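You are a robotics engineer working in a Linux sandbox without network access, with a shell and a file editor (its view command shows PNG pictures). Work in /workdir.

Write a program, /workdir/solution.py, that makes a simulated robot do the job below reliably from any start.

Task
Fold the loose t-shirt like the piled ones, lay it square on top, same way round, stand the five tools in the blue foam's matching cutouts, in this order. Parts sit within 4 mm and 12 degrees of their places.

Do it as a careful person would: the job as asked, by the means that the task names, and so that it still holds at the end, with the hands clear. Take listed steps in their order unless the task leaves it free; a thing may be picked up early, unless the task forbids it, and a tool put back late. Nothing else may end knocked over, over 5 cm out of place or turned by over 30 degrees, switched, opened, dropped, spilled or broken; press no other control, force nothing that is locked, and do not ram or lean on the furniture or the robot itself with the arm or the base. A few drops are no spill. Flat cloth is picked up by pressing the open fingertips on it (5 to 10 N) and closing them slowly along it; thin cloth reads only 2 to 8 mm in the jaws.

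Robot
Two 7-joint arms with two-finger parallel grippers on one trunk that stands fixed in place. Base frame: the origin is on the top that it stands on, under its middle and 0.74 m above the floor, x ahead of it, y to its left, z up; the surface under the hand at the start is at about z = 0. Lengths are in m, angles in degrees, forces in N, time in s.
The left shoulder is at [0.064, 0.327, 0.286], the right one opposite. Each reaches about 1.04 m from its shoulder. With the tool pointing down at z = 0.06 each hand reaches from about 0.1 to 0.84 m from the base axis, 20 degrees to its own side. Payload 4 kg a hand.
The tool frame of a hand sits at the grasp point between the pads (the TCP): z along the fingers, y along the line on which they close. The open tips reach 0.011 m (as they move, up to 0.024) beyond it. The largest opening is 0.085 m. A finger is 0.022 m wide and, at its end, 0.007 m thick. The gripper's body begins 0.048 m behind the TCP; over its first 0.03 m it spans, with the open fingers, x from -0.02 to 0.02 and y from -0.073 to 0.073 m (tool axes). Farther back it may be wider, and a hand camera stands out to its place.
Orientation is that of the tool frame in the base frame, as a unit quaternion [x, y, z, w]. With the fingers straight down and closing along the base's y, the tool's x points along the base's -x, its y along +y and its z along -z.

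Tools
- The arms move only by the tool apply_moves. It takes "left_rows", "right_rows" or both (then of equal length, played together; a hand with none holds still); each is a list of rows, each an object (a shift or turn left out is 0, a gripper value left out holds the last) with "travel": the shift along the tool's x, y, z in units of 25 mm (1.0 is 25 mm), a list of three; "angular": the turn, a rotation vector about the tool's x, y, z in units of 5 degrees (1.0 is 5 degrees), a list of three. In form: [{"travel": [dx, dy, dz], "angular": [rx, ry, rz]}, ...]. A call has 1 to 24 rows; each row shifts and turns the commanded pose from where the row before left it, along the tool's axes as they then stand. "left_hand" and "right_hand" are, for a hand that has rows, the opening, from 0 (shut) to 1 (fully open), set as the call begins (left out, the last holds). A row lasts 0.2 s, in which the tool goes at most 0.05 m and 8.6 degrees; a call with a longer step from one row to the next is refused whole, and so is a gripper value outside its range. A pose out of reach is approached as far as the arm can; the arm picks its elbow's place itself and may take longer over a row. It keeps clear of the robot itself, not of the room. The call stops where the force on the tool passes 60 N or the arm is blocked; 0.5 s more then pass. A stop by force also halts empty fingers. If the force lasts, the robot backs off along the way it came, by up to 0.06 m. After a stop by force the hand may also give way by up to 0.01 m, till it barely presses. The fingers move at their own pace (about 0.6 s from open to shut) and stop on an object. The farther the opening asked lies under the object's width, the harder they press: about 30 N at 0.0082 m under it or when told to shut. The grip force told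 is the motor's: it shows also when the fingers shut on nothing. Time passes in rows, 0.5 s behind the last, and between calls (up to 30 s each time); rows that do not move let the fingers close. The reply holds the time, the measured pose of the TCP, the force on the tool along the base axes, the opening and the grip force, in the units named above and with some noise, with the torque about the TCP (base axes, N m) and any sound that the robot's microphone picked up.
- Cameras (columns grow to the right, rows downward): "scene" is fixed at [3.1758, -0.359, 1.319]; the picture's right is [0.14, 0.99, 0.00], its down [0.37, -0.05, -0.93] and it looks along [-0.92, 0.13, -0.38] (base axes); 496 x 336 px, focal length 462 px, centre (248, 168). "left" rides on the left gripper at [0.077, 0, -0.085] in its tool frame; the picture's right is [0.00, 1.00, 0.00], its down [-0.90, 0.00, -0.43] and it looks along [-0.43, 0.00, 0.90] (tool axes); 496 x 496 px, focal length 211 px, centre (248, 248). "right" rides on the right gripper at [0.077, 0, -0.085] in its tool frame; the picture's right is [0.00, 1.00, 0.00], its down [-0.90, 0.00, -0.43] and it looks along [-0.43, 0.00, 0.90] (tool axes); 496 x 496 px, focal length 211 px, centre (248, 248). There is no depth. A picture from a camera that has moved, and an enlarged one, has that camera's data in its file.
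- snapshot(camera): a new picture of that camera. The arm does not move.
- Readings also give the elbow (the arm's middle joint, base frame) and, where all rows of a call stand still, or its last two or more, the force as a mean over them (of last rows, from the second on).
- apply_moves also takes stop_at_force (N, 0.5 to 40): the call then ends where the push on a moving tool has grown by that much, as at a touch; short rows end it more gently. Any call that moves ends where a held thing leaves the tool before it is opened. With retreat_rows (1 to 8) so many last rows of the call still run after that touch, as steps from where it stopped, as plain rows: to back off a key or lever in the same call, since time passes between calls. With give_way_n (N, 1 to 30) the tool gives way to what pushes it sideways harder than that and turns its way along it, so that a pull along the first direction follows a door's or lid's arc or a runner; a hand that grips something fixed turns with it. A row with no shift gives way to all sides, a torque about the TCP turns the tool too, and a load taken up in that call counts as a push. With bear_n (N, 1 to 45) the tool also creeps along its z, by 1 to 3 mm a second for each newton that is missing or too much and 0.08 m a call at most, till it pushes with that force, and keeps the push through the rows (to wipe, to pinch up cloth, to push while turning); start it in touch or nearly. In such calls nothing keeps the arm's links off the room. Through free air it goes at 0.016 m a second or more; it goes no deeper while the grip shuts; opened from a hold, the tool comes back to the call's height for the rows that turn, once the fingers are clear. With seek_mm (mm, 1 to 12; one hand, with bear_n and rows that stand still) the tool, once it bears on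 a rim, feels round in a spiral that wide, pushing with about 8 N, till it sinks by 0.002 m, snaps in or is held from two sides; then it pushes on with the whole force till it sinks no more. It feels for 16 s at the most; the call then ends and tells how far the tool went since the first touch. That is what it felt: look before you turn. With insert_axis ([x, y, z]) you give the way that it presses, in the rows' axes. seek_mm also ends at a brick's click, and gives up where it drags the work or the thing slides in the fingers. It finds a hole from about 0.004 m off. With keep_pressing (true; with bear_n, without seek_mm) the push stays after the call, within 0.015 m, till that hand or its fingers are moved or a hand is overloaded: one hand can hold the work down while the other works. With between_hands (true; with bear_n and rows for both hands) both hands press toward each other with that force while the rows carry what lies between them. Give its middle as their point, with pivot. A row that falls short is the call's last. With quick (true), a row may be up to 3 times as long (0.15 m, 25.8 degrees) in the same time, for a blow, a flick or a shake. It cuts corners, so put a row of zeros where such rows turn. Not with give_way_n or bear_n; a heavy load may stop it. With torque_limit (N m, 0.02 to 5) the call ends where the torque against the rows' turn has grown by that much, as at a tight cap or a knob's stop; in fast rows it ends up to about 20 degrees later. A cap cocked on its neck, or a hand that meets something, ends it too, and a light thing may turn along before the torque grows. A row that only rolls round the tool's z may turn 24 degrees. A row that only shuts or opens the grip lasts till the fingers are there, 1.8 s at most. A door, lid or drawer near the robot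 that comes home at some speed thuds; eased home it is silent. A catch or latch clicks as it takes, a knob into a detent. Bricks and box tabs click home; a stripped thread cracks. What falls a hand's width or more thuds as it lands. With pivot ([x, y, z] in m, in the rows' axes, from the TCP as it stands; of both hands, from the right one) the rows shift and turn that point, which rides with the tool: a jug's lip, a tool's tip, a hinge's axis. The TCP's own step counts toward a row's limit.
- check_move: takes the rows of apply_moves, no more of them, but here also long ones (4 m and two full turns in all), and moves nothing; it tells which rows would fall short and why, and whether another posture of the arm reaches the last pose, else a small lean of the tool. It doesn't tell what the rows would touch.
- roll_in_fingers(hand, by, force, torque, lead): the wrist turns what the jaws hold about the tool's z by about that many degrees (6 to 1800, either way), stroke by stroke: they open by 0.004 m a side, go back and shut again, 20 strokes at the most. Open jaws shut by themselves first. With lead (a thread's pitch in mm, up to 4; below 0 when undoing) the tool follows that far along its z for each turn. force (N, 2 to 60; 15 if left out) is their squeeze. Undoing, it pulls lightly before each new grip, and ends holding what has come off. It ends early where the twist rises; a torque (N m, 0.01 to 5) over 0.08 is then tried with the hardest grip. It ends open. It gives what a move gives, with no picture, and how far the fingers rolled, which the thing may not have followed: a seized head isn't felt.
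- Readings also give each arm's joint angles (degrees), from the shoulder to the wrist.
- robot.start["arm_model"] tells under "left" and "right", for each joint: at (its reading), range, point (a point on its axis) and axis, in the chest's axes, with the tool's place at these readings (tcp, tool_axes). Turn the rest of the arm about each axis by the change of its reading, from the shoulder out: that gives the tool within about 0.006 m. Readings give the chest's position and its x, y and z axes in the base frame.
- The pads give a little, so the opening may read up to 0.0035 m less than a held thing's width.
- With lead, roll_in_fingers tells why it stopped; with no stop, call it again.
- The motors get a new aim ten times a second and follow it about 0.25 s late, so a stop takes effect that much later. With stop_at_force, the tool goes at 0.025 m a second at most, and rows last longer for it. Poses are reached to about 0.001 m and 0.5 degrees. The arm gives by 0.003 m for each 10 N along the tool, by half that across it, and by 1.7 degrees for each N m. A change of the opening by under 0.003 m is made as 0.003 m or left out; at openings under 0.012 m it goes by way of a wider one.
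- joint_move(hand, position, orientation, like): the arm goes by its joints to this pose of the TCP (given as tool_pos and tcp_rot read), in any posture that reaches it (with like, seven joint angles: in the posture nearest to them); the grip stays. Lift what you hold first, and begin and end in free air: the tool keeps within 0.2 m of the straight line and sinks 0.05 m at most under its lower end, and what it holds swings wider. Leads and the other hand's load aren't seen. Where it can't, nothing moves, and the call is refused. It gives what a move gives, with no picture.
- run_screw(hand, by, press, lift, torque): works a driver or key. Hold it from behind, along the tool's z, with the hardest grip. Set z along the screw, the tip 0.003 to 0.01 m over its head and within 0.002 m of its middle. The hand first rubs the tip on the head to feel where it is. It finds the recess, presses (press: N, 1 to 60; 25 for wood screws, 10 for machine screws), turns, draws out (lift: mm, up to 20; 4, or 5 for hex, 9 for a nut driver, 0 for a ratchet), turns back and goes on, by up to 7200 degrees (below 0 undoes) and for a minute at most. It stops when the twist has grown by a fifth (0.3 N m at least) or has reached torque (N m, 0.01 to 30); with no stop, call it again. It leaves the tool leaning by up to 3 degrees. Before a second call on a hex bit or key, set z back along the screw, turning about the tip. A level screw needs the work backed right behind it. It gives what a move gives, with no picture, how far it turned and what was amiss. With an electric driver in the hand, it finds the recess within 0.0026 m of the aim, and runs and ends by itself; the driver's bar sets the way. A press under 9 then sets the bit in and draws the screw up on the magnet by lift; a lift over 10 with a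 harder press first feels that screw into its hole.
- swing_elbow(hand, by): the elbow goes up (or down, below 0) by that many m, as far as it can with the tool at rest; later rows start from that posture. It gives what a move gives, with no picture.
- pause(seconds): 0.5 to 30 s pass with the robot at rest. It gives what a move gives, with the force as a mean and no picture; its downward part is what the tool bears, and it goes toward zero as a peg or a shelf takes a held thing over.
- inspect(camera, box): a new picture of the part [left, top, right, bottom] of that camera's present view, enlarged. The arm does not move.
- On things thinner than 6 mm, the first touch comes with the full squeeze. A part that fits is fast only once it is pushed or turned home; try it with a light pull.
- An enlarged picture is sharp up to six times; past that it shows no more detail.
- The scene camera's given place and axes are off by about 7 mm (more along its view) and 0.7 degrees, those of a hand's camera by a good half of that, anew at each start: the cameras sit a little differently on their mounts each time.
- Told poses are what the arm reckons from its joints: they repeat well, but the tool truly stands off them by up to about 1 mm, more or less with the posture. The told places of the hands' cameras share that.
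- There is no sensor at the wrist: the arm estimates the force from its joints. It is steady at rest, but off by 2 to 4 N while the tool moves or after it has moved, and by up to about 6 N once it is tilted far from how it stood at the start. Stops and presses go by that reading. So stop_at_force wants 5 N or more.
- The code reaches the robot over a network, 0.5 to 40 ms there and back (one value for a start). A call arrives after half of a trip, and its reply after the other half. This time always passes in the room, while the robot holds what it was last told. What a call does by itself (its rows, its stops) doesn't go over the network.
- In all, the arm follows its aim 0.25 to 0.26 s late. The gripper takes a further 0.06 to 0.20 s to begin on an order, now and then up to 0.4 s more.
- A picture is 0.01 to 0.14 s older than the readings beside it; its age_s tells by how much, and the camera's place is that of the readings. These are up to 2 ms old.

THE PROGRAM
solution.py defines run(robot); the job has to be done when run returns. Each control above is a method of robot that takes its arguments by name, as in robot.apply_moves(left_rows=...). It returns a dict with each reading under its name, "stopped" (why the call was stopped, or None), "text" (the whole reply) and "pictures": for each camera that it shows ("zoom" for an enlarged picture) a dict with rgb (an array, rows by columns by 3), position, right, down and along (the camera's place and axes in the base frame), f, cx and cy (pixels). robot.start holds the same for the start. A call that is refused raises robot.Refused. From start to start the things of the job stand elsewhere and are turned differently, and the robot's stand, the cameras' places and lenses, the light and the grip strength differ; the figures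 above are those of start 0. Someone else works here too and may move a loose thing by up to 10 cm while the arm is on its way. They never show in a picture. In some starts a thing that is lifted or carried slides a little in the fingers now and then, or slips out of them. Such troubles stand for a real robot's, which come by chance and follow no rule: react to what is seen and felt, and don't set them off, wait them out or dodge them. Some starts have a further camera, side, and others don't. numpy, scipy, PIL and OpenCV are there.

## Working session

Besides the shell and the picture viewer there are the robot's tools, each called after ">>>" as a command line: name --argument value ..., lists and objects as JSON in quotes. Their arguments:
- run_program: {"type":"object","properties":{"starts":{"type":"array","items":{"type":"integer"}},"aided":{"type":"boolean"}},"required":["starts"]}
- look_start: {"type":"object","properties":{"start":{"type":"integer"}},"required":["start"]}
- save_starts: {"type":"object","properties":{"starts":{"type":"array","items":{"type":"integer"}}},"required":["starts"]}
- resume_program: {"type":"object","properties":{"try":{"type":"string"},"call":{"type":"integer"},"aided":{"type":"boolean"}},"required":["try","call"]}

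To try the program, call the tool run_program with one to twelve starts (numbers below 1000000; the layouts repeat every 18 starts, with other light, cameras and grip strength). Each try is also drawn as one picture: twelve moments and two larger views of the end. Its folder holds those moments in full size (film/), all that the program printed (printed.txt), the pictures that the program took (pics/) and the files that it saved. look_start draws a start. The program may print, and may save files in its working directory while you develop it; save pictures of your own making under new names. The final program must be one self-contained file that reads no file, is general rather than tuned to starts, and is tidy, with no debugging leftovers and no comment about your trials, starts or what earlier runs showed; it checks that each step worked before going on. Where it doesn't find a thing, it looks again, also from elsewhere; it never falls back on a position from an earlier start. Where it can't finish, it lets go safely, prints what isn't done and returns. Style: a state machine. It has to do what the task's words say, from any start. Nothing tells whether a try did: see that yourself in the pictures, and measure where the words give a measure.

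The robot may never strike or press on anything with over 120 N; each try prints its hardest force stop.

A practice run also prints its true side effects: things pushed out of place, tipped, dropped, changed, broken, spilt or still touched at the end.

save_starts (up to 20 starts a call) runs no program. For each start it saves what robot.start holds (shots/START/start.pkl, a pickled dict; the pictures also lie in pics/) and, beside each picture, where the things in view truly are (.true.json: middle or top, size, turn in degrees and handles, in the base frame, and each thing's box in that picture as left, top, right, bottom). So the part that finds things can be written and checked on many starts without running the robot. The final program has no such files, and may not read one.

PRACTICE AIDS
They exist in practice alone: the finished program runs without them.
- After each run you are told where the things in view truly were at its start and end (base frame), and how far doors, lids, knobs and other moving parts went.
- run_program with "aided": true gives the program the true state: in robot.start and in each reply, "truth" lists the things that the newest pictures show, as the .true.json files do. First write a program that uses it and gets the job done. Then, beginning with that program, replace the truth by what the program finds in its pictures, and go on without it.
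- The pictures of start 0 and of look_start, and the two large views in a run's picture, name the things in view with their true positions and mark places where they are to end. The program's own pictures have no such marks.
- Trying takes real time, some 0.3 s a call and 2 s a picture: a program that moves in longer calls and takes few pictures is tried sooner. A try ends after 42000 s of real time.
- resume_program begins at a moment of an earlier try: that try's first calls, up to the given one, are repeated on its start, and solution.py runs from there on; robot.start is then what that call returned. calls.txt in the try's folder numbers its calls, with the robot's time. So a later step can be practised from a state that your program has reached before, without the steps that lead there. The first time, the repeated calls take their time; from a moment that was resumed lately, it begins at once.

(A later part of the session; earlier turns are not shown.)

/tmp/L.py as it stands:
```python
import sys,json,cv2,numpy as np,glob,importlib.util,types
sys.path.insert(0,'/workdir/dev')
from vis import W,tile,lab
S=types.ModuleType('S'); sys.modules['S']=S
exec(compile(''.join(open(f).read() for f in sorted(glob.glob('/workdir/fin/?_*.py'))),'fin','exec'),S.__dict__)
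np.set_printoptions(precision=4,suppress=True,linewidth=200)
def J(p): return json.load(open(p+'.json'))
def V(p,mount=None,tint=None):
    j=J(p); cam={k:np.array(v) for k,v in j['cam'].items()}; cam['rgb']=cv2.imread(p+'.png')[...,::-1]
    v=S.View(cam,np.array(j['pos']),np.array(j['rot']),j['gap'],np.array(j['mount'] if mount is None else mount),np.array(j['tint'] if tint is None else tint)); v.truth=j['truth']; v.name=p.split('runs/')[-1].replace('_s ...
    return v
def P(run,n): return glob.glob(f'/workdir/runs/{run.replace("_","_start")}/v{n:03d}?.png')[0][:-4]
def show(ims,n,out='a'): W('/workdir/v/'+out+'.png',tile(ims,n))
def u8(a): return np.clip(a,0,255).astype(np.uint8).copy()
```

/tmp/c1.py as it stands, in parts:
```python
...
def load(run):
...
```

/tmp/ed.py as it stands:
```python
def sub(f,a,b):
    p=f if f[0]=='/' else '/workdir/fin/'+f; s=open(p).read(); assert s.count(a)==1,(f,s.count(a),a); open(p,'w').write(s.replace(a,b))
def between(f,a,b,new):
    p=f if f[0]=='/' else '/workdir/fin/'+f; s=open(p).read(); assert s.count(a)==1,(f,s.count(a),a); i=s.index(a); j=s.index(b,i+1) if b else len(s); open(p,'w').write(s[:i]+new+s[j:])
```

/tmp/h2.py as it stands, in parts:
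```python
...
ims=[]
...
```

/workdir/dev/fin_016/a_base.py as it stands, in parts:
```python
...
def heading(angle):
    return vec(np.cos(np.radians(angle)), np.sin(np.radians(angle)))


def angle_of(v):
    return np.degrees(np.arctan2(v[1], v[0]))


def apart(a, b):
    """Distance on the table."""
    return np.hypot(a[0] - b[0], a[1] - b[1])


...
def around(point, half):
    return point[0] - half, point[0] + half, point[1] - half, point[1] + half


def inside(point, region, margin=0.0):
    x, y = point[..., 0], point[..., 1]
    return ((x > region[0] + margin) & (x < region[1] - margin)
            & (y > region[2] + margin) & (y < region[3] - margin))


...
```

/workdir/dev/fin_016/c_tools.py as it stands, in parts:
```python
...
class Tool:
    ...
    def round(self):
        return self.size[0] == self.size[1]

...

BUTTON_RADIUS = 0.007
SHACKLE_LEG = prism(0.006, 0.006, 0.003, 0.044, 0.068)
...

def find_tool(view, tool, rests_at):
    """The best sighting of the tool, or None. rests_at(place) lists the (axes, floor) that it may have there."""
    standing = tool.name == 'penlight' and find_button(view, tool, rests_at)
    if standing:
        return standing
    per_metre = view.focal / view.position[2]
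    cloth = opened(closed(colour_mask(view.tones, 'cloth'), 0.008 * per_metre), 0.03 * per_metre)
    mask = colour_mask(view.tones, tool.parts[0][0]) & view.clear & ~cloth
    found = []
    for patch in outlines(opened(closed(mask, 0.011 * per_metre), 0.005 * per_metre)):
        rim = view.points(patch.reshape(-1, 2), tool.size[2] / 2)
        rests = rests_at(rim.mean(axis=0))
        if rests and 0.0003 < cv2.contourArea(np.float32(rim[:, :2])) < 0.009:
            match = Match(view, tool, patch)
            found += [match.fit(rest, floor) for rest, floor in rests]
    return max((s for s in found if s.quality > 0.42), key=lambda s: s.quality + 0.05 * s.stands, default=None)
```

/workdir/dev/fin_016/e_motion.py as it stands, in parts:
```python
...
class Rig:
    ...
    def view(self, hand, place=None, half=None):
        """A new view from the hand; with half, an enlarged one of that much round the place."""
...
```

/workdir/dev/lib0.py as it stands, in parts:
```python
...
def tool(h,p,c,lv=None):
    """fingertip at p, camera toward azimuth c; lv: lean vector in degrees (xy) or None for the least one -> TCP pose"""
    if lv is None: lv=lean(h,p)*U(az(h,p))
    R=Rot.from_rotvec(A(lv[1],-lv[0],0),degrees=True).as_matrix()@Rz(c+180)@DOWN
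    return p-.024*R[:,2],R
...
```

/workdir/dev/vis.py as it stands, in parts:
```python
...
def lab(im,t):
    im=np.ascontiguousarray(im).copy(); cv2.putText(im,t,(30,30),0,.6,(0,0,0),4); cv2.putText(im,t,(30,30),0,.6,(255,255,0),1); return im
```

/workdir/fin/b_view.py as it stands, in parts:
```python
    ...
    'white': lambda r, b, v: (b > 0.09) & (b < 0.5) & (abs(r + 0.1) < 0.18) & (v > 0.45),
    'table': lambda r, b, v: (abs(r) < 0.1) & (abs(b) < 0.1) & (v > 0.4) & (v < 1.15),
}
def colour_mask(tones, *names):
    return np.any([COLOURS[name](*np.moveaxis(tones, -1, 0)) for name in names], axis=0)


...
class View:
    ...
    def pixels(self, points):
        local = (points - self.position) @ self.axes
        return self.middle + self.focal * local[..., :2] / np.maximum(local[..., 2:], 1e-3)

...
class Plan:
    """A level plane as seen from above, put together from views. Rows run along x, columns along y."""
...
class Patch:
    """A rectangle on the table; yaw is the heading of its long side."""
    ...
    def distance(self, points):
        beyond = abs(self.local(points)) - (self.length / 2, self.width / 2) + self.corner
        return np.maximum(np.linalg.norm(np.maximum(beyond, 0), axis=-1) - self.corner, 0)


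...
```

```bash
cd /workdir; grep -n -E "spot level|SETBACK|STATE|MOVED" runs/017_start8/log.txt | cut -c1-250
```

```text
3:STATE calibrate call 0
28:STATE survey call 45
34:   spot level v055 (array([0.5016, 0.0401, 0.017 ]), 'q', np.float64(0.88), 'stands') ('err', array([-0.4, -0.9,  0. ]), np.float64(-0.0), 'tilt', 0)
47:STATE park_tools call 69
76:   spot level v101 (array([0.5011, 0.0403, 0.017 ]), 'q', np.float64(0.87), 'stands') ('err', array([-0.9, -0.7,  0. ]), np.float64(0.2), 'tilt', 0)
81:SETBACK park_tools stopped in row 6 (right hand): the held thing left the tool; the commanded pose is now the measured one
84:STATE park_tools call 107
86:   spot level v110 None ('err', None, None, 'tilt', 88)
88:   spot level v113 (array([0.4906, 0.0604, 0.009 ]), 'q', np.float64(0.93), array([0., 1., 0.])) ('err', array([-0.4, -3.6, -2. ]), np.float64(-0.2), 'tilt', 88)
90:   spot level v116 (array([0.4902, 0.0633, 0.009 ]), 'q', np.float64(0.93), array([0., 1., 0.])) ('err', array([-0.8, -0.7, -2. ]), np.float64(-0.2), 'tilt', 88)
102:   spot level v128 (array([ 0.3203, -0.3594,  0.009 ]), 'q', np.float64(0.93), array([0., 1., 0.])) ('err', array([-1.7, -0.4,  0. ]), np.float64(-0.2), 'tilt', 90)
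130:STATE clear_foam call 157
140:   MOVED tool foam [0.31, -0.105, 0.011] [0.114, -0.113, 0.012] 0
147:STATE spread call 179
173:STATE halve call 202
210:STATE fetch_pile call 236
241:STATE lay_on_pile call 263
266:STATE check_fold call 282
297:STATE return_pile call 309
315:STATE return_foam call 324
322:   MOVED tool foam [0.114, -0.113, 0.011] [0.309, -0.106, 0.011] 0
330:STATE stand_tools call 342
332:   spot level v345 (array([ 0.3205, -0.3595,  0.009 ]), 'q', np.float64(0.92), array([0., 1., 0.])) ('err', array([-1.5, -0.5,  0. ]), np.float64(0.1), 'tilt', 90)
344:   spot level v357 (array([ 0.4923, -0.0285,  0.009 ]), 'q', np.float64(0.93), array([0., 1., 0.])) ('err', array([-2.7, -1.5,  0. ]), np.float64(-0.3), 'tilt', 90)
356:   spot level v369 (array([ 0.4934, -0.0255,  0.009 ]), 'q', np.float64(0.93), array([0., 1., 0.])) ('err', array([-0.6, -0.5,  0. ]), np.float64(0.2), 'tilt', 90)
368:   spot level v381 (array([ 0.4918, -0.0275,  0.009 ]), 'q', np.float64(0.93), array([0., 1., 0.])) ('err', array([-2.2, -1.5,  0. ]), np.float64(-0.1), 'tilt', 90)
380:   spot level v393 (array([ 0.4932, -0.0258,  0.009 ]), 'q', np.float64(0.93), array([0., 1., 0.])) ('err', array([-0.8, -0.8,  0. ]), np.float64(-0.1), 'tilt', 90)
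392:   spot level v405 (array([ 0.4932, -0.0282,  0.009 ]), 'q', np.float64(0.93), array([0., 1., 0.])) ('err', array([-1.8, -2.2,  0. ]), np.float64(-0.6), 'tilt', 90)
404:   spot level v417 (array([ 0.4929, -0.0257,  0.009 ]), 'q', np.float64(0.93), array([0., 1., 0.])) ('err', array([-0.1, -0.7,  0. ]), np.float64(-0.1), 'tilt', 90)
416:   spot level v429 (array([ 0.4922, -0.0282,  0.009 ]), 'q', np.float64(0.93), array([0., 1., 0.])) ('err', array([-1.8, -2.2,  0. ]), np.float64(0.2), 'tilt', 90)
428:   spot level v441 (array([ 0.4917, -0.0251,  0.009 ]), 'q', np.float64(0.93), array([0., 1., 0.])) ('err', array([-0.3, -1.1,  0. ]), np.float64(-0.1), 'tilt', 90)
438:SETBACK stand_tools the level does not come to stand
439:STATE stand_tools call 449
628:   spot level v636 (array([ 0.4923, -0.0277,  0.009 ]), 'q', np.float64(0.93), array([0., 1., 0.])) ('err', array([-1.7, -1.7,  0. ]), np.float64(0.3), 'tilt', 90)
640:   spot level v648 (array([ 0.4926, -0.0253,  0.009 ]), 'q', np.float64(0.92), array([0., 1., 0.])) ('err', array([-0.4, -0.3,  0. ]), np.float64(0.1), 'tilt', 90)
652:   spot level v660 (array([ 0.4945, -0.0274,  0.009 ]), 'q', np.float64(0.93), array([0., 1., 0.])) ('err', array([ 0.5, -1.4,  0. ]), np.float64(-0.6), 'tilt', 90)
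663:   spot level v671 (array([ 0.4952, -0.027 ,  0.009 ]), 'q', np.float64(0.92), array([0., 1., 0.])) ('err', array([ 0.2, -2. ,  0. ]), np.float64(-0.8), 'tilt', 90)
```

View /workdir/v/a.png

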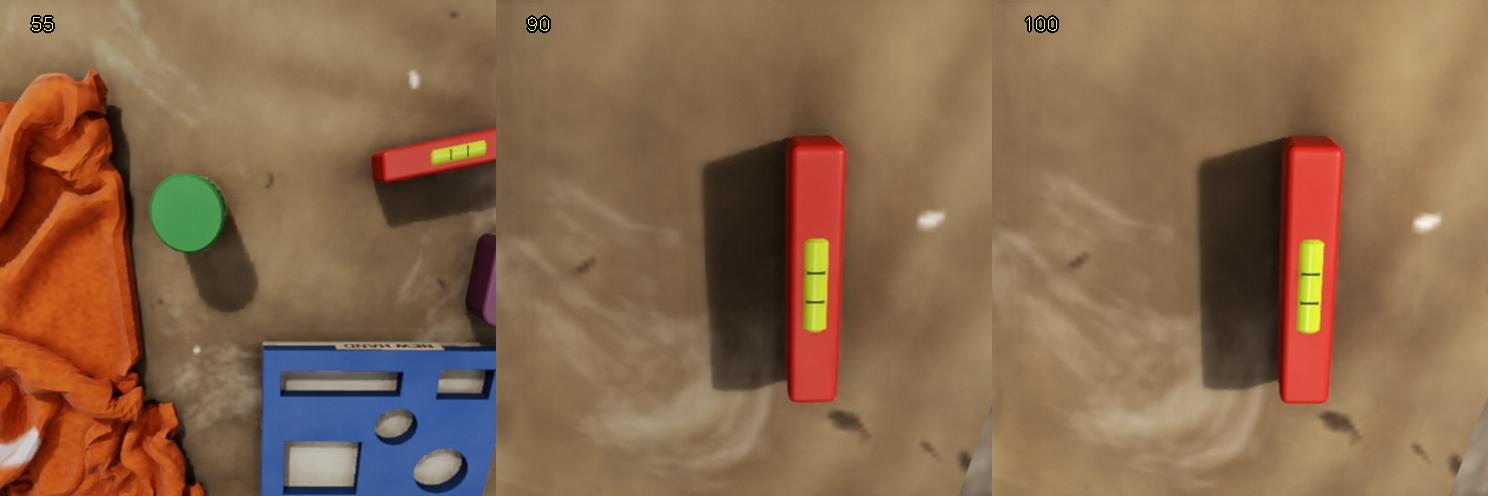

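```bash
cd /workdir; sed -n 330,370p runs/017_start8/log.txt | cut -c1-290; sed -n 628,670p runs/017_start8/log.txt | cut -c1-200 | tail -14; ls runs/017_start8/film; grep -c . runs/017_start15/log.txt; grep -B3 "SETBACK stand_tools" runs/017_start15/log.txt | tail -32 | cut -c1-250
```

```text
STATE stand_tools call 342
[343] apply t=585.0 real=8779  | r [ 0.2995 -0.3574  0.1398] f-7 g85.1 F[0.1, 1.4, 1.4] gf0.1 q[ 11   4  19 134  -2  43   2] 
   spot level v345 (array([ 0.3205, -0.3595,  0.009 ]), 'q', np.float64(0.92), array([0., 1., 0.])) ('err', array([-1.5, -0.5,  0. ]), np.float64(0.1), 'tilt', 90)
[346] apply t=587.2 real=8787  | r [ 0.3201 -0.3598  0.031 ] f-7 g48.3 F[-0.6, -0.6, 1.9] gf0.1 q[  6  27  16 135 -16  25  17] 
[347] apply t=588.7 real=8791 {'stop_at_force': 8} | r [ 0.3191 -0.3589  0.0068] f-7 g48.3 F[-0.5, -1.3, 1.8] gf0.1 q[  3  32  13 136 -19  19  19] 
[348] apply t=590.3 real=8795  | r [ 0.3191 -0.3589  0.007 ] f-7 g34.0 F[-0.5, -1.4, 2.7] gf32.5 q[  3  32  13 136 -19  19  19] 
[349] apply t=594.9 real=8814  | r [ 0.4929 -0.0249  0.026 ] f-75 g34.0 F[-0.5, -1.0, 1.8] gf33.1 q[ 51  48  32  91 -38  50 -77] 
[350] apply t=595.7 real=8818  | r [ 0.494  -0.0247  0.0263] f-75 g34.0 F[-0.5, -1.2, 1.9] gf32.2 q[ 51  49  33  90 -38  51 -78] 
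[351] apply t=598.1 real=8827 {'stop_at_force': 7} | r [ 0.4941 -0.0243  0.0067] f-75 g34.0 F[0.4, -1.2, 1.7] gf32.9 q[ 51  50  32  91 -39  49 -77] stopped in row 8 (right hand): the force on the tool changed by as much as was asked; the commanded pose now lies on the row's line, as far al
   touch -0.0004
[352] apply t=599.0 real=8829  | r [ 0.494  -0.0243  0.0066] f-75 g48.1 F[0.3, -1.0, 1.3] gf0.0 q[ 51  50  32  91 -39  49 -77] 
[353] apply t=601.1 real=8834  | r [ 0.4951 -0.029   0.1492] f-75 g48.1 F[1.1, -0.5, 1.0] gf0.0 q[ 57  40  40  82 -26  68 -89] 
[354] joint t=610.6 real=8856  | r [ 0.4995 -0.0446  0.1504] f105 g48.1 F[0.3, -0.5, 0.6] gf0.0 q[32 36 -2 82  2 63 70] 
[355] apply t=611.8 real=8859  | r [ 0.4992 -0.0447  0.1396] f105 g84.9 F[0.3, -1.6, 1.9] gf0.1 q[31 36 -3 83  2 61 71] 
   spot level v357 (array([ 0.4923, -0.0285,  0.009 ]), 'q', np.float64(0.93), array([0., 1., 0.])) ('err', array([-2.7, -1.5,  0. ]), np.float64(-0.3), 'tilt', 90)
[358] apply t=614.0 real=8866  | r [ 0.4928 -0.0282  0.0307] f105 g48.1 F[0.4, -0.8, 2.2] gf0.0 q[34 46 -1 88  2 46 69] 
[359] apply t=615.5 real=8870 {'stop_at_force': 8} | r [ 0.4921 -0.0287  0.0074] f105 g48.1 F[0.0, -0.2, 2.4] gf0.0 q[34 48 -1 89  2 44 68] 
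[360] apply t=616.5 real=8872  | r [ 0.4921 -0.0287  0.0076] f105 g34.0 F[0.1, -0.2, 2.6] gf32.3 q[34 48 -1 89  2 43 68] 
[361] apply t=618.2 real=8878  | r [ 0.4948 -0.0265  0.0251] f145 g34.0 F[-0.4, -0.9, 1.4] gf32.9 q[ 27  47 -13  88  13  47 100] 
[362] apply t=619.0 real=8881  | r [ 0.4932 -0.0256  0.0246] f145 g34.0 F[0.8, -0.8, 2.1] gf32.5 q[ 27  47 -13  88  13  46 100] 
[363] apply t=621.3 real=8889 {'stop_at_force': 7} | r [ 0.4951 -0.0256  0.0075] f145 g34.0 F[-0.5, -0.5, 2.7] gf32.8 q[ 27  49 -13  88  14  45 100] stopped in row 8 (right hand): the force on the tool changed by as much as was asked; the commanded pose now lies on the row's line, as far a
   touch 0.0005
[364] apply t=622.2 real=8892  | r [ 0.4951 -0.0256  0.0074] f145 g48.1 F[-0.3, -0.5, 2.2] gf0.0 q[ 27  49 -13  88  14  45 100] 
[365] apply t=624.4 real=8897  | r [ 0.4953 -0.0265  0.1488] f145 g48.1 F[0.2, 0.2, 2.6] gf0.1 q[ 25  38 -17  80  11  64 102] 
[366] joint t=633.8 real=8918  | r [ 0.4791 -0.0142  0.1495] f-34 g48.1 F[-1.0, -0.7, 0.5] gf0.1 q[ 38  36   2  82  -1  63 -70] 
[367] apply t=635.0 real=8920  | r [ 0.4783 -0.0141  0.1397] f-34 g84.9 F[0.8, -0.7, 0.1] gf0.0 q[ 38  36   2  83  -1  61 -70] 
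   spot level v369 (array([ 0.4934, -0.0255,  0.009 ]), 'q', np.float64(0.93), array([0., 1., 0.])) ('err', array([-0.6, -0.5,  0. ]), np.float64(0.2), 'tilt', 90)
[370] apply t=637.2 real=8928  | r [ 0.4943 -0.0262  0.0317] f-35 g48.1 F[0.7, -0.9, 3.4] gf0.1 q[ 36  46   2  88  -2  47 -68] 
[371] apply t=639.5 real=8934 {'stop_at_force': 8} | r [ 0.4931 -0.0257  0.0078] f-35 g48.1 F[0.4, -1.3, 2.0] gf0.1 q[ 36  48   2  88  -2  44 -68] 
[372] apply t=640.6 real=8939  | r [ 0.4931 -0.0256  0.0078] f-35 g34.0 F[0.7, -1.6, 1.9] gf32.6 q[ 36  48   2  88  -2  44 -68] 
[373] apply t=642.4 real=8944  | r [ 0.4943 -0.0261  0.0252] f-75 g34.0 F[-1.4, -0.3, -1.2] gf32.4 q[  42   46   12   88  -12   46 -100] 
[374] apply t=643.1 real=8946  | r [ 0.4943 -0.0261  0.0249] f-75 g34.0 F[-0.1, -1.2, -0.5] gf32.9 q[  42   46   12   88  -12   46 -101] 
[375] apply t=645.2 real=8952 {'stop_at_force': 7} | r [ 0.4939 -0.0255  0.0082] f-75 g34.0 F[-1.1, -0.5, 2.8] gf32.6 q[  41   48   11   88  -12   45 -100] stopped in row 8 (right hand): the force on the tool changed by as much as was asked; the commanded pose now lies on the row's line, a
   touch 0.0012
[376] apply t=646.3 real=8954  | r [ 0.4939 -0.0256  0.0082] f-75 g48.1 F[-0.2, -0.4, 2.6] gf0.0 q[  41   48   11   88  -12   45 -100] 
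[377] apply t=648.4 real=8959  | r [ 0.4936 -0.0259  0.1493] f-75 g48.1 F[0.6, 0.0, 1.7] gf0.0 q[  43   36   14   81  -10   64 -102] 
[378] joint t=657.9 real=8981  | r [ 0.4991 -0.0442  0.1491] f105 g48.1 F[-0.3, -0.4, 1.9] gf0.1 q[31 36 -3 82  2 62 70] 
[379] apply t=659.4 real=8985  | r [ 0.4992 -0.0451  0.1412] f105 g84.9 F[-0.8, -0.9, 0.6] gf0.1 q[31 36 -3 83  2 61 70] 
   spot level v381 (array([ 0.4918, -0.0275,  0.009 ]), 'q', np.float64(0.93), array([0., 1., 0.])) ('err', array([-2.2, -1.5,  0. ]), np.float64(-0.1), 'tilt', 90)
[382] apply t=661.3 real=8992  | r [ 0.4912 -0.0269  0.0312] f105 g48.1 F[-0.1, -1.1, 1.7] gf0.1 q[34 46 -2 88  1 47 70] 
[383] apply t=662.9 real=8996 {'stop_at_force': 8} | r [ 0.4917 -0.0274  0.0067] f105 g48.1 F[-0.7, -1.4, 2.6] gf0.1 q[34 48 -2 89  2 43 69] 
[665] apply t=1098.1 real=10276  | r [ 0.4945 -0.0266  0.0248] f35 g34.0 F[0.7, -0.9, 0.8] gf32.4 q[ 47  47  20  88 -20  48  16] 
[666] apply t=1100.3 real=10283 {'stop_at_force': 7} | r [ 0.4944 -0.0254  0.0073] f35 g34.0 F[0.9, -0.2, 3.1] gf32.6 q[ 46  49  19  89 -21  46  17] stopped in row 7 (right hand): the force on the too
   touch 0.0003
[667] apply t=1101.2 real=10285  | r [ 0.4944 -0.0255  0.0072] f35 g48.1 F[1.0, 0.0, 2.1] gf0.0 q[ 46  49  19  89 -21  46  17] 
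[668] apply t=1103.3 real=10290  | r [ 0.4945 -0.0257  0.1492] f35 g48.1 F[0.0, -0.9, 0.5] gf0.0 q[ 48  37  22  81 -14  64  12] 
[669] apply t=1105.3 real=10294  | r [ 0.4777 -0.0371  0.1408] f35 g84.9 F[-0.9, -1.0, 2.3] gf0.0 q[ 49  36  23  86 -15  62  13] 
   spot level v671 (array([ 0.4952, -0.027 ,  0.009 ]), 'q', np.float64(0.92), array([0., 1., 0.])) ('err', array([ 0.2, -2. ,  0. ]), np.float64(-0.8), 'tilt', 90)
[672] apply t=1107.9 real=10302  | r [ 0.4914 -0.0297  0.0339] f35 g48.1 F[-1.0, -1.2, 3.4] gf0.0 q[ 41  70  20  40 -16 101   8] 
[673] apply t=1109.6 real=10306 {'stop_at_force': 8} | r [ 0.4897 -0.0305  0.0075] f35 g48.1 F[-0.5, 0.5, 2.6] gf0.1 q[ 41  72  20  41 -16  98   8] 
[674] apply t=1111.2 real=10310  | r [ 0.4898 -0.0308  0.0073] f36 g34.0 F[-0.7, 0.0, 2.1] gf33.2 q[ 41  72  19  41 -16  98   8] 
[675] apply t=1115.5 real=10324  | r [0.5437 0.0088 0.0585] f35 g34.0 F[-0.5, -1.6, -0.5] gf32.3 q[ 23  55 -15 133  -4 -67  14] 
[676] apply t=1116.2 real=10327  | r [0.5438 0.0083 0.0576] f35 g34.0 F[-1.0, -1.5, -0.4] gf32.5 q[ 23  55 -15 133  -4 -67  14] 
[677] apply t=1118.7 real=10335 {'stop_at_force': 7} | r [0.5437 0.009  0.0369] f36 g34.0 F[-0.7, -2.1, 2.5] gf33.0 q[ 23  59 -14 132  -2 -70  14] stopped in row 8 (right hand): the force on the tool 
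   touch -0.0021
00_0s.png
01_44s.png
02_78s.png
03_117s.png
04_167s.png
05_237s.png
06_383s.png
07_541s.png
08_718s.png
09_841s.png
10_987s.png
11_1126s.png
411
   TEXT ['left hand out of reach, approached as far as the arm can: row 11 (row 11: the arm would meet the other arm; short by 0.029 m and 5.0 degrees)']
SETBACK stand_tools a hand fell short of its way
--
STATE stand_tools call 326
[327] joint t=396.6 real=1361  | r [ 0.38   -0.4201  0.2804] f-0 g85.2 F[1.8, 0.2, -0.7] gf0.1 q[-13   4   3 103   0  73  16] 
[328] apply t=397.3 real=1363  | r [ 0.3802 -0.4198  0.2793] f-0 g85.2 F[0.8, -1.1, -0.4] gf0.1 q[-13   4   3 103   0  73  16] 
SETBACK stand_tools joint_move was refused: it found no way there; nothing moved
--
   spot penlight v345 (array([0.1599, 0.1747, 0.0155]), 'q', np.float64(0.64), array([-1.,  0.,  0.])) ('err', array([-301.1, -303.3,  -20.5]), np.float64(-74.2), 'tilt', 0)
[346] apply t=422.5 real=1442  | l [0.212  0.2583 0.1184] f-50 g45.1 F[0.4, 1.0, 0.9] gf0.2 q[  7   8 -34 138  14  46  -1] 
   TEXT ['left hand out of reach, approached as far as the arm can: row 10 (row 10: the arm would meet the other arm; short by 0.021 m and 4.0 degrees)']
SETBACK stand_tools a hand fell short of its way
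--
   spot penlight v397 (array([0.1621, 0.1729, 0.0155]), 'q', np.float64(0.51), array([-1.,  0.,  0.])) ('err', array([-298.9, -305.1,  -20.5]), np.float64(-75.6), 'tilt', 0)
[398] apply t=512.9 real=1769  | l [0.2129 0.2566 0.118 ] f-51 g45.1 F[-1.6, 2.5, -1.0] gf0.0 q[  7   9 -33 138  14  46   0] 
   TEXT ['left hand out of reach, approached as far as the arm can: row 11 (row 11: the arm would meet the other arm; short by 0.027 m and 5.0 degrees)']
SETBACK stand_tools a hand fell short of its way
--
   spot penlight v418 (array([0.1574, 0.1841, 0.0155]), 'q', np.float64(0.61), array([-1.,  0.,  0.])) ('err', array([-303.6, -293.9,  -20.5]), np.float64(-75.0), 'tilt', 0)
[419] apply t=547.9 real=1887  | l [0.2103 0.2674 0.1215] f-50 g45.1 F[2.7, 1.8, -0.4] gf0.1 q[-21  49 -97 136  44  77 -56] 
   TEXT ['left hand out of reach, approached as far as the arm can: row 11 (row 11: the arm would meet the other arm; short by 0.029 m and 5.0 degrees)']
SETBACK stand_tools a hand fell short of its way
--
   spot penlight v439 (array([0.1574, 0.1838, 0.0155]), 'q', np.float64(0.61), array([-1.,  0.,  0.])) ('err', array([-303.6, -294.2,  -20.5]), np.float64(-74.9), 'tilt', 0)
[440] apply t=581.0 real=1998  | l [0.2186 0.28   0.127 ] f-48 g45.1 F[-1.3, 2.3, -0.8] gf0.0 q[  6   9 -31 137  16  50  -2] 
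   TEXT ['left hand out of reach, approached as far as the arm can: row 10 (row 10: the arm would meet the other arm; short by 0.007 m and 1.0 degrees)']
SETBACK stand_tools a hand fell short of its way
--
   spot penlight v460 (array([0.1619, 0.1718, 0.0155]), 'q', np.float64(0.57), array([-1.,  0.,  0.])) ('err', array([-299.1, -306.2,  -20.5]), np.float64(-74.9), 'tilt', 0)
[461] apply t=610.8 real=2094  | l [0.2158 0.2559 0.1188] f-50 g45.1 F[-0.6, 3.1, 0.8] gf0.0 q[  8   9 -32 138  14  46  -1] 
   TEXT ['left hand out of reach, approached as far as the arm can: row 10 (row 10: the arm would meet the other arm; short by 0.023 m and 4.0 degrees)']
SETBACK stand_tools a hand fell short of its way
```

```bash
cd /tmp; cat > pl.py <<'E'
from L import *
import os,collections
rows=[]
for f in sorted(glob.glob('/workdir/runs/*/v???[lr].json')):
    j=json.load(open(f))
    if 'tint' not in j or 'state' not in j: continue
    for t in j['truth']:
        if 'shirt' not in t['name'] and 'foam' not in t['name'] and (t.get('tilt') or 0)>40 and t['centre'][2]<.06 and j['cam']['f']>300: rows.append((f[:-5],t['name'],t['centre']))
c=collections.Counter((r[0].split('/')[-2],r[1]) for r in rows); print(c)
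import pickle; pickle.dump(rows,open('/tmp/lying.pkl','wb'))
E
python3 pl.py; ls /workdir/dev; cat /workdir/dev/x1.py
```

```text
Counter({('014_start3', 'penlight'): 74, ('017_start8', 'pocket level'): 42, ('016_start1', 'pocket level'): 37, ('016_start1', 'penlight'): 37, ('014_start2', 'penlight'): 29, ('016_start1', 'earplug jar'): 19, ('015_start7', 'penlight'): 14, ('015_start9', 'lockout padlock'): 9})
e1.py
e2.py
e3.py
e4.py
e5.py
e6.py
e7.py
fake.py
fin_015
fin_016
lib0.py
mk.py
mk2.py
mont.py
names.py
sh.py
td.py
vis.py
wrap.py
x1.py
x2.py
SKIP.update(['spread','halve','lay_on_pile','check_fold','fetch_pile','return_pile'])
```

```bash
cd /tmp; cat > pl2.py <<'E'
from L import *
import pickle
rows=pickle.load(open('/tmp/lying.pkl','rb')); ims=[]; seen=set()
for p,name,c in rows:
    if name!='penlight': continue
    j=J(p); k=(p.split('/')[-2],tuple(np.round(np.array(c[:2])/.01)),j['cam']['f']>480)
    if k in seen: continue
    v=V(p); px=v.pixels(np.array(c))
    if not (60<px[0]<436 and 60<px[1]<400): continue
    seen.add(k)
    plan=S.Plan([v],S.around(c,.06),c[2],.0005); near=np.linalg.norm((plan.grid-c)[...,:2],axis=2)<.011
    t=np.median(plan.tones[near],axis=0)
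    ims.append(lab(u8(plan.rgb),f'{v.name}')); print(v.name,int(v.focal),t, np.percentile(plan.tones[near][:,1],(10,90)))
for n,c in ((55,(.4875,-.1218,.0155)),(90,(.4875,-.1218,.0155)),(273,(.172,.148,.0155)),(276,(.159,.18,.0155))):
    v=V(P('017_15',n)); c=np.array(c); plan=S.Plan([v],S.around(c,.06),c[2],.0005); near=np.linalg.norm((plan.grid-c)[...,:2],axis=2)<.011
    ims.append(lab(u8(plan.rgb),f'{v.name}')); print(v.name,np.median(plan.tones[near],axis=0), np.percentile(plan.tones[near][:,1],(10,90)))
show(ims,7)
E
python3 pl2.py
```

```text
014_2/v290r 625 [-0.0221  0.175   0.1963] [0.1571 0.2486]
014_2/v293r 391 [-0.028   0.1826  0.2437] [0.1669 0.2445]
014_3/v548l 412 [-0.0145  0.0435  1.0775] [0.0281 0.0602]
015_7/v393r 527 [-0.0327  0.1741  0.1619] [0.1149 0.2124]
016_1/v556r 474 [-0.023   0.1302  0.3331] [0.0346 0.1744]
016_1/v574r 661 [-0.0236  0.1255  0.2821] [0.0821 0.1734]
016_1/v717r 370 [-0.024   0.1348  0.3877] [0.0489 0.172 ]
016_1/v732r 590 [0.1244 0.082  0.1468] [0.009  0.1118]
016_1/v744r 600 [0.0081 0.156  0.2185] [0.0981 0.1801]
016_1/v765r 661 [0.0369 0.16   0.115 ] [0.1181 0.1824]
017_15/v055r [ 0.0915 -0.0228  0.2646] [-0.0363 -0.0088]
017_15/v090r [ 0.1113 -0.0353  0.2222] [-0.0558 -0.0189]
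017_15/v273r [ 0.1013 -0.0417  0.2796] [-0.3243  0.0182]
017_15/v276r [ 0.0944 -0.0339  0.2958] [-0.0525  0.0086]
```

View /workdir/v/a.png

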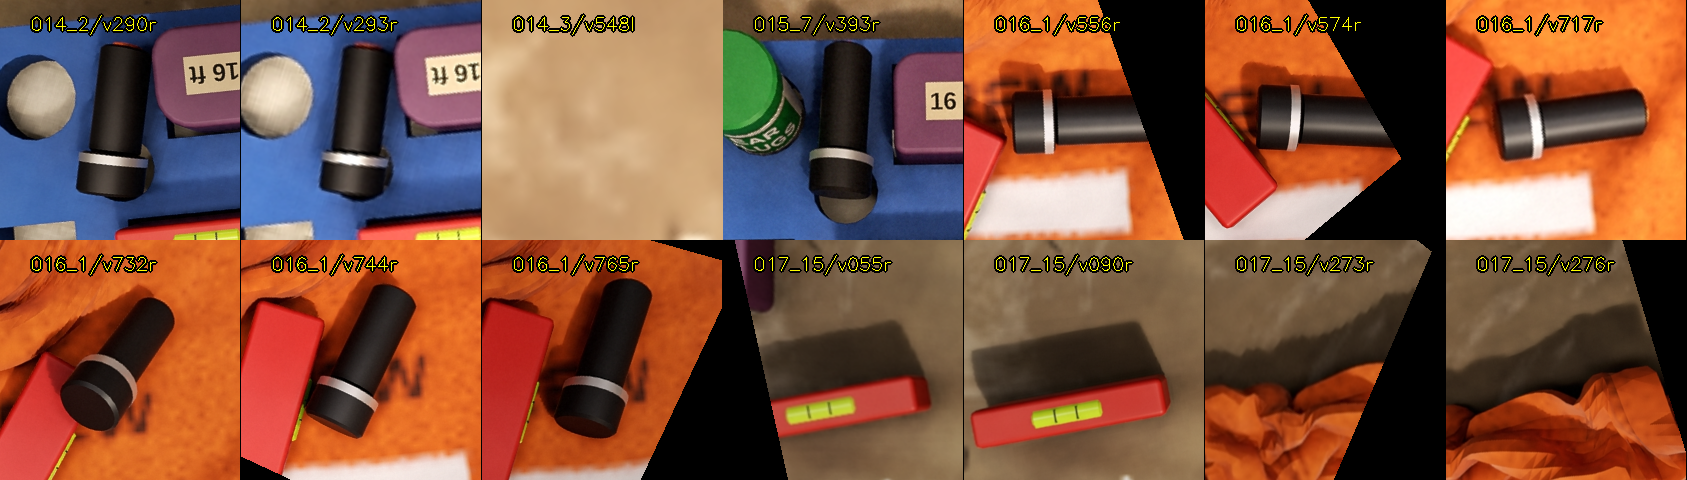

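```bash
cd /tmp; cat > e20.py <<'E'
from ed import *
sub('c_tools.py','''def find_tool(view, tool, rests_at):''','''def shows_ring(view, sighting):
    """Whether the penlight's silver ring is where this sighting has it: a shadow has none."""
    toward = angle_of((view.position - sighting.centre) @ sighting.axes)
    arc = np.array([heading(toward + angle) for angle in range(-50, 51, 10)]) * sighting.tool.size[0] / 2
    heights = RING_HEIGHT - sighting.tool.size[2] / 2 + np.linspace(-0.006, 0.006, 13)
    pixels = view.pixels(sighting.centre + (arc + heights[:, None, None] * Z) @ sighting.axes.T)
    silver = map_coordinates(colour_mask(view.tones, 'silver').astype(float), pixels.T[::-1], order=0)
    return silver.mean(axis=0).max()


def find_tool(view, tool, rests_at):''')
sub('c_tools.py','BUTTON_RADIUS = 0.007','BUTTON_RADIUS, RING_HEIGHT = 0.007, 0.018      # of the penlight')
sub('b_view.py',"    'table': lambda","    'silver': lambda r, b, v: (b > 0.04) & (abs(r) < 0.3) & (v > 0.5),\n    'table': lambda")
E
python3 e20.py; cat > pl3.py <<'E'
from L import *
import pickle,random
T={t.name:t for t in S.TOOLS}; tool=T['penlight']
fb=S.find_button; S.find_button=lambda *a: None
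def cands(v):
    tr=[t for t in v.truth if t['name']=='penlight']; foam=[t for t in v.truth if 'foam' in t['name']]
    def rests_at(p):
        if not S.inside(p,S.TABLE,-.03) or min(S.apart(p,f) for f in S.ROBOT_FEET)<.12: return []
        on=foam and S.Patch(np.array(foam[0]['centre']),foam[0]['yaw'],.19,.144).distance(p)==0
        return ([(np.eye(3),.008)] if on else [])+[(r,.022 if on else 0.) for r in tool.rests]
    s=S.find_tool(v,tool,rests_at)
    if s:
        true=bool(tr and S.apart(s.centre,tr[0]['centre'])<.025)
        print('TRUE ' if true else 'FALSE',v.name,int(v.focal),'stands' if s.stands else 'lies',tr and tr[0].get('tilt'),round(s.quality,2),'ring',round(S.shows_ring(v,s),2),'button',bool(fb(v,tool,rests_at)),flush=True)
if sys.argv[1]=='a':
    for r,n in (('014_2',290),('014_2',293),('015_7',393),('016_1',556),('016_1',574),('016_1',717),('016_1',732),('016_1',744),('016_1',765),('017_15',55),('017_15',90),('017_15',273),('017_15',276)): cands(V(P(r,n)))
else:
    for f in sorted(glob.glob('/workdir/runs/01[67]*/v???[lr].json')):
        j=json.load(open(f))
        if j['state']=='survey' and j['cam']['f']>240: cands(V(f[:-5]))
E
python3 pl3.py a; python3 pl3.py b
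```

```text
TRUE  014_2/v293r 391 lies 90 0.72 ring 1.0 button False
TRUE  015_7/v393r 527 lies 90 0.67 ring 1.0 button False
TRUE  016_1/v556r 474 lies 93 0.48 ring 0.18 button False
TRUE  016_1/v574r 661 lies 93 0.55 ring 0.09 button False
TRUE  016_1/v717r 370 lies 93 0.42 ring 1.0 button False
TRUE  016_1/v732r 590 lies 114 0.58 ring 0.0 button False
TRUE  016_1/v744r 600 lies 93 0.65 ring 0.0 button False
TRUE  016_1/v765r 661 lies 93 0.6 ring 0.0 button False
FALSE 017_15/v055r 477 lies 0 0.47 ring 0.0 button False
FALSE 017_15/v090r 661 lies 0 0.73 ring 0.0 button False
FALSE 017_15/v273r 426 lies 0 0.52 ring 0.0 button False
FALSE 017_15/v276r 661 lies 0 0.51 ring 0.0 button False
FALSE 016_0/v052r 468 lies 0 0.6 ring 0.18 button False
TRUE  016_0/v059l 474 stands 0 0.68 ring 1.0 button True
TRUE  016_1/v059l 472 stands 0 0.67 ring 1.0 button True
TRUE  016_13/v059l 483 stands 0 0.67 ring 1.0 button True
FALSE 016_14/v052r 468 lies 0 0.56 ring 0.09 button False
TRUE  016_14/v059l 464 stands 0 0.82 ring 1.0 button True
FALSE 016_187/v052r 470 lies 0 0.58 ring 0.36 button False
TRUE  016_187/v059l 477 stands 0 0.6 ring 1.0 button True
TRUE  016_2/v059l 481 stands 0 0.79 ring 1.0 button True
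TRUE  016_2/v062l 483 stands 0 0.79 ring 1.0 button False
TRUE  016_4/v062l 472 stands 0 0.62 ring 1.0 button True
FALSE 016_43/v052r 472 lies 0 0.6 ring 0.0 button False
TRUE  016_43/v059l 474 stands 0 0.59 ring 1.0 button True
TRUE  016_5/v062l 477 stands 0 0.69 ring 0.82 button True
TRUE  016_7/v059l 472 stands 0 0.63 ring 1.0 button True
FALSE 016_9/v052r 470 lies 0 0.64 ring 0.0 button False
TRUE  016_9/v059l 477 stands 0 0.7 ring 1.0 button True
FALSE 017_0/v052r 468 lies 0 0.62 ring 0.18 button False
TRUE  017_0/v059l 474 stands 0 0.7 ring 1.0 button True
TRUE  017_1/v059l 474 stands 0 0.72 ring 1.0 button True
TRUE  017_10/v059l 474 stands 0 0.68 ring 1.0 button True
FALSE 017_11/v052r 474 lies [] 0.63 ring 0.0 button False
TRUE  017_11/v062l 472 stands 0 0.72 ring 0.82 button True
TRUE  017_12/v059l 479 stands 0 0.72 ring 1.0 button True
FALSE 017_12/v062l 479 stands 0 0.7 ring 0.09 button False
FALSE 017_15/v049r 541 stands 0 0.56 ring 0.0 button False
FALSE 017_15/v052r 477 lies 0 0.63 ring 0.0 button False
FALSE 017_15/v055r 477 lies 0 0.47 ring 0.0 button False
TRUE  017_15/v059l 472 stands 0 0.64 ring 0.91 button True
TRUE  017_16/v059l 472 stands 0 0.67 ring 1.0 button True
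TRUE  017_17/v059l 479 stands 0 0.43 ring 1.0 button True
TRUE  017_2/v059l 477 stands 0 0.76 ring 1.0 button True
TRUE  017_2/v062l 477 stands 0 0.76 ring 1.0 button False
FALSE 017_6/v052r 474 lies 0 0.45 ring 0.45 button False
TRUE  017_6/v059l 474 stands 0 0.69 ring 1.0 button True
TRUE  017_6/v062l 477 stands 0 0.71 ring 0.64 button False
FALSE 017_61/v052r 481 lies [] 0.62 ring 0.0 button False
TRUE  017_61/v059l 470 stands 0 0.57 ring 1.0 button True
TRUE  017_8/v059l 468 stands 0 0.69 ring 1.0 button True
TRUE  017_8/v062l 470 stands 0 0.74 ring 0.64 button False
```

```bash
cd /tmp; cat > e21.py <<'E'
from ed import *
between('c_tools.py','def shows_ring(view, sighting):','def find_tool(view','''def shows_ring(view, sighting):
    """Whether the penlight's bright ring is about where this sighting has it: a shadow has none."""
    toward = angle_of((view.position - sighting.centre) @ sighting.axes)
    arc = np.array([heading(toward + angle) for angle in range(-40, 41, 10)]) * sighting.tool.size[0] / 2
    heights = RING_HEIGHT - sighting.tool.size[2] / 2 + np.arange(-14, 15) / 1000
    pixels = view.pixels(sighting.centre + (arc + heights[:, None, None] * Z) @ sighting.axes.T)
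    light = np.median(map_coordinates(view.tones[..., 2], pixels.T[::-1], order=1, mode='nearest'), axis=0)
    return (light[7:-7] / (np.maximum(light[:-14], light[14:]) + 0.03)).max()


''')
sub('b_view.py',"    'silver': lambda r, b, v: (b > 0.04) & (abs(r) < 0.3) & (v > 0.5),\n","")
E
python3 e21.py; python3 pl3.py a; python3 pl3.py b | sort | awk '{print $1,$2,$4,$6,$8,$10}' | column -c 200
```

```text
TRUE  014_2/v293r 391 lies 90 0.72 ring 3.98 button False
TRUE  015_7/v393r 527 lies 90 0.67 ring 4.74 button False
TRUE  016_1/v556r 474 lies 93 0.48 ring 0.88 button False
TRUE  016_1/v574r 661 lies 93 0.55 ring 0.88 button False
TRUE  016_1/v717r 370 lies 93 0.42 ring 2.62 button False
TRUE  016_1/v732r 590 lies 114 0.58 ring 0.84 button False
TRUE  016_1/v744r 600 lies 93 0.65 ring 0.92 button False
TRUE  016_1/v765r 661 lies 93 0.6 ring 0.83 button False
FALSE 017_15/v055r 477 lies 0 0.47 ring 0.85 button False
FALSE 017_15/v090r 661 lies 0 0.73 ring 0.85 button False
FALSE 017_15/v273r 426 lies 0 0.52 ring 1.05 button False
FALSE 017_15/v276r 661 lies 0 0.51 ring 0.96 button Falsebash: column: command not found
```

```bash
cd /tmp; sed -i "s/'ring',round(S.shows_ring(v,s),2),/'ring',round(S.shows_ring(v,s),2),round(S.shows_ring(v,S.replace(s,axes=s.axes@S.turn(180*S.X))),2),/" pl3.py; python3 pl3.py a; python3 pl3.py b | sort | awk '{print $1,$2,$4,$6,$8,$9,$11}' | paste - - -
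```

```text
TRUE  014_2/v293r 391 lies 90 0.72 ring 3.98 0.83 button False
TRUE  015_7/v393r 527 lies 90 0.67 ring 4.74 0.81 button False
TRUE  016_1/v556r 474 lies 93 0.48 ring 0.88 2.91 button False
TRUE  016_1/v574r 661 lies 93 0.55 ring 0.88 4.03 button False
TRUE  016_1/v717r 370 lies 93 0.42 ring 2.62 0.95 button False
TRUE  016_1/v732r 590 lies 114 0.58 ring 0.84 1.91 button False
TRUE  016_1/v744r 600 lies 93 0.65 ring 0.92 3.86 button False
TRUE  016_1/v765r 661 lies 93 0.6 ring 0.83 4.76 button False
FALSE 017_15/v055r 477 lies 0 0.47 ring 0.85 0.92 button False
FALSE 017_15/v090r 661 lies 0 0.73 ring 0.85 0.87 button False
FALSE 017_15/v273r 426 lies 0 0.52 ring 1.05 0.94 button False
FALSE 017_15/v276r 661 lies 0 0.51 ring 0.96 0.97 button False
FALSE 016_0/v052r lies 0.6 0.97 0.94 False	FALSE 016_14/v052r lies 0.56 1.02 1.03 False	FALSE 016_187/v052r lies 0.58 1.07 0.83 False
FALSE 016_43/v052r lies 0.6 0.89 1.0 False	FALSE 016_9/v052r lies 0.64 1.06 0.91 False	FALSE 017_0/v052r lies 0.62 1.05 0.94 False
FALSE 017_11/v052r lies 0.63 0.96 0.97 False	FALSE 017_12/v062l stands 0.7 0.91 0.95 False	FALSE 017_15/v049r stands 0.56 0.84 0.88 False
FALSE 017_15/v052r lies 0.63 0.97 0.92 False	FALSE 017_15/v055r lies 0.47 0.85 0.92 False	FALSE 017_6/v052r lies 0.45 1.16 0.91 False
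FALSE 017_61/v052r lies 0.62 0.94 0.92 False	TRUE 016_0/v059l stands 0.68 3.66 0.83 True	TRUE 016_1/v059l stands 0.67 1.27 0.88 True
TRUE 016_13/v059l stands 0.67 1.26 0.93 True	TRUE 016_14/v059l stands 0.82 5.54 0.89 True	TRUE 016_187/v059l stands 0.6 0.92 0.92 True
TRUE 016_2/v059l stands 0.79 3.59 0.83 True	TRUE 016_2/v062l stands 0.79 4.46 0.79 False	TRUE 016_4/v062l stands 0.62 1.1 0.91 True
TRUE 016_43/v059l stands 0.59 0.92 0.95 True	TRUE 016_5/v062l stands 0.69 1.4 0.84 True	TRUE 016_7/v059l stands 0.63 0.9 0.9 True
TRUE 016_9/v059l stands 0.7 2.5 0.86 True	TRUE 017_0/v059l stands 0.7 3.66 0.84 True	TRUE 017_1/v059l stands 0.72 1.23 0.87 True
TRUE 017_10/v059l stands 0.68 1.79 0.82 True	TRUE 017_11/v062l stands 0.72 1.32 0.82 True	TRUE 017_12/v059l stands 0.72 1.3 0.96 True
TRUE 017_15/v059l stands 0.64 1.83 0.87 True	TRUE 017_16/v059l stands 0.67 1.5 0.85 True	TRUE 017_17/v059l stands 0.43 1.14 0.89 True
TRUE 017_2/v059l stands 0.76 3.68 0.84 True	TRUE 017_2/v062l stands 0.76 3.77 0.83 False	TRUE 017_6/v059l stands 0.69 1.54 0.83 True
TRUE 017_6/v062l stands 0.71 3.59 0.74 False	TRUE 017_61/v059l stands 0.57 0.87 0.86 True	TRUE 017_8/v059l stands 0.69 1.93 0.86 True
TRUE 017_8/v062l stands 0.74 3.42 0.61 False		
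```

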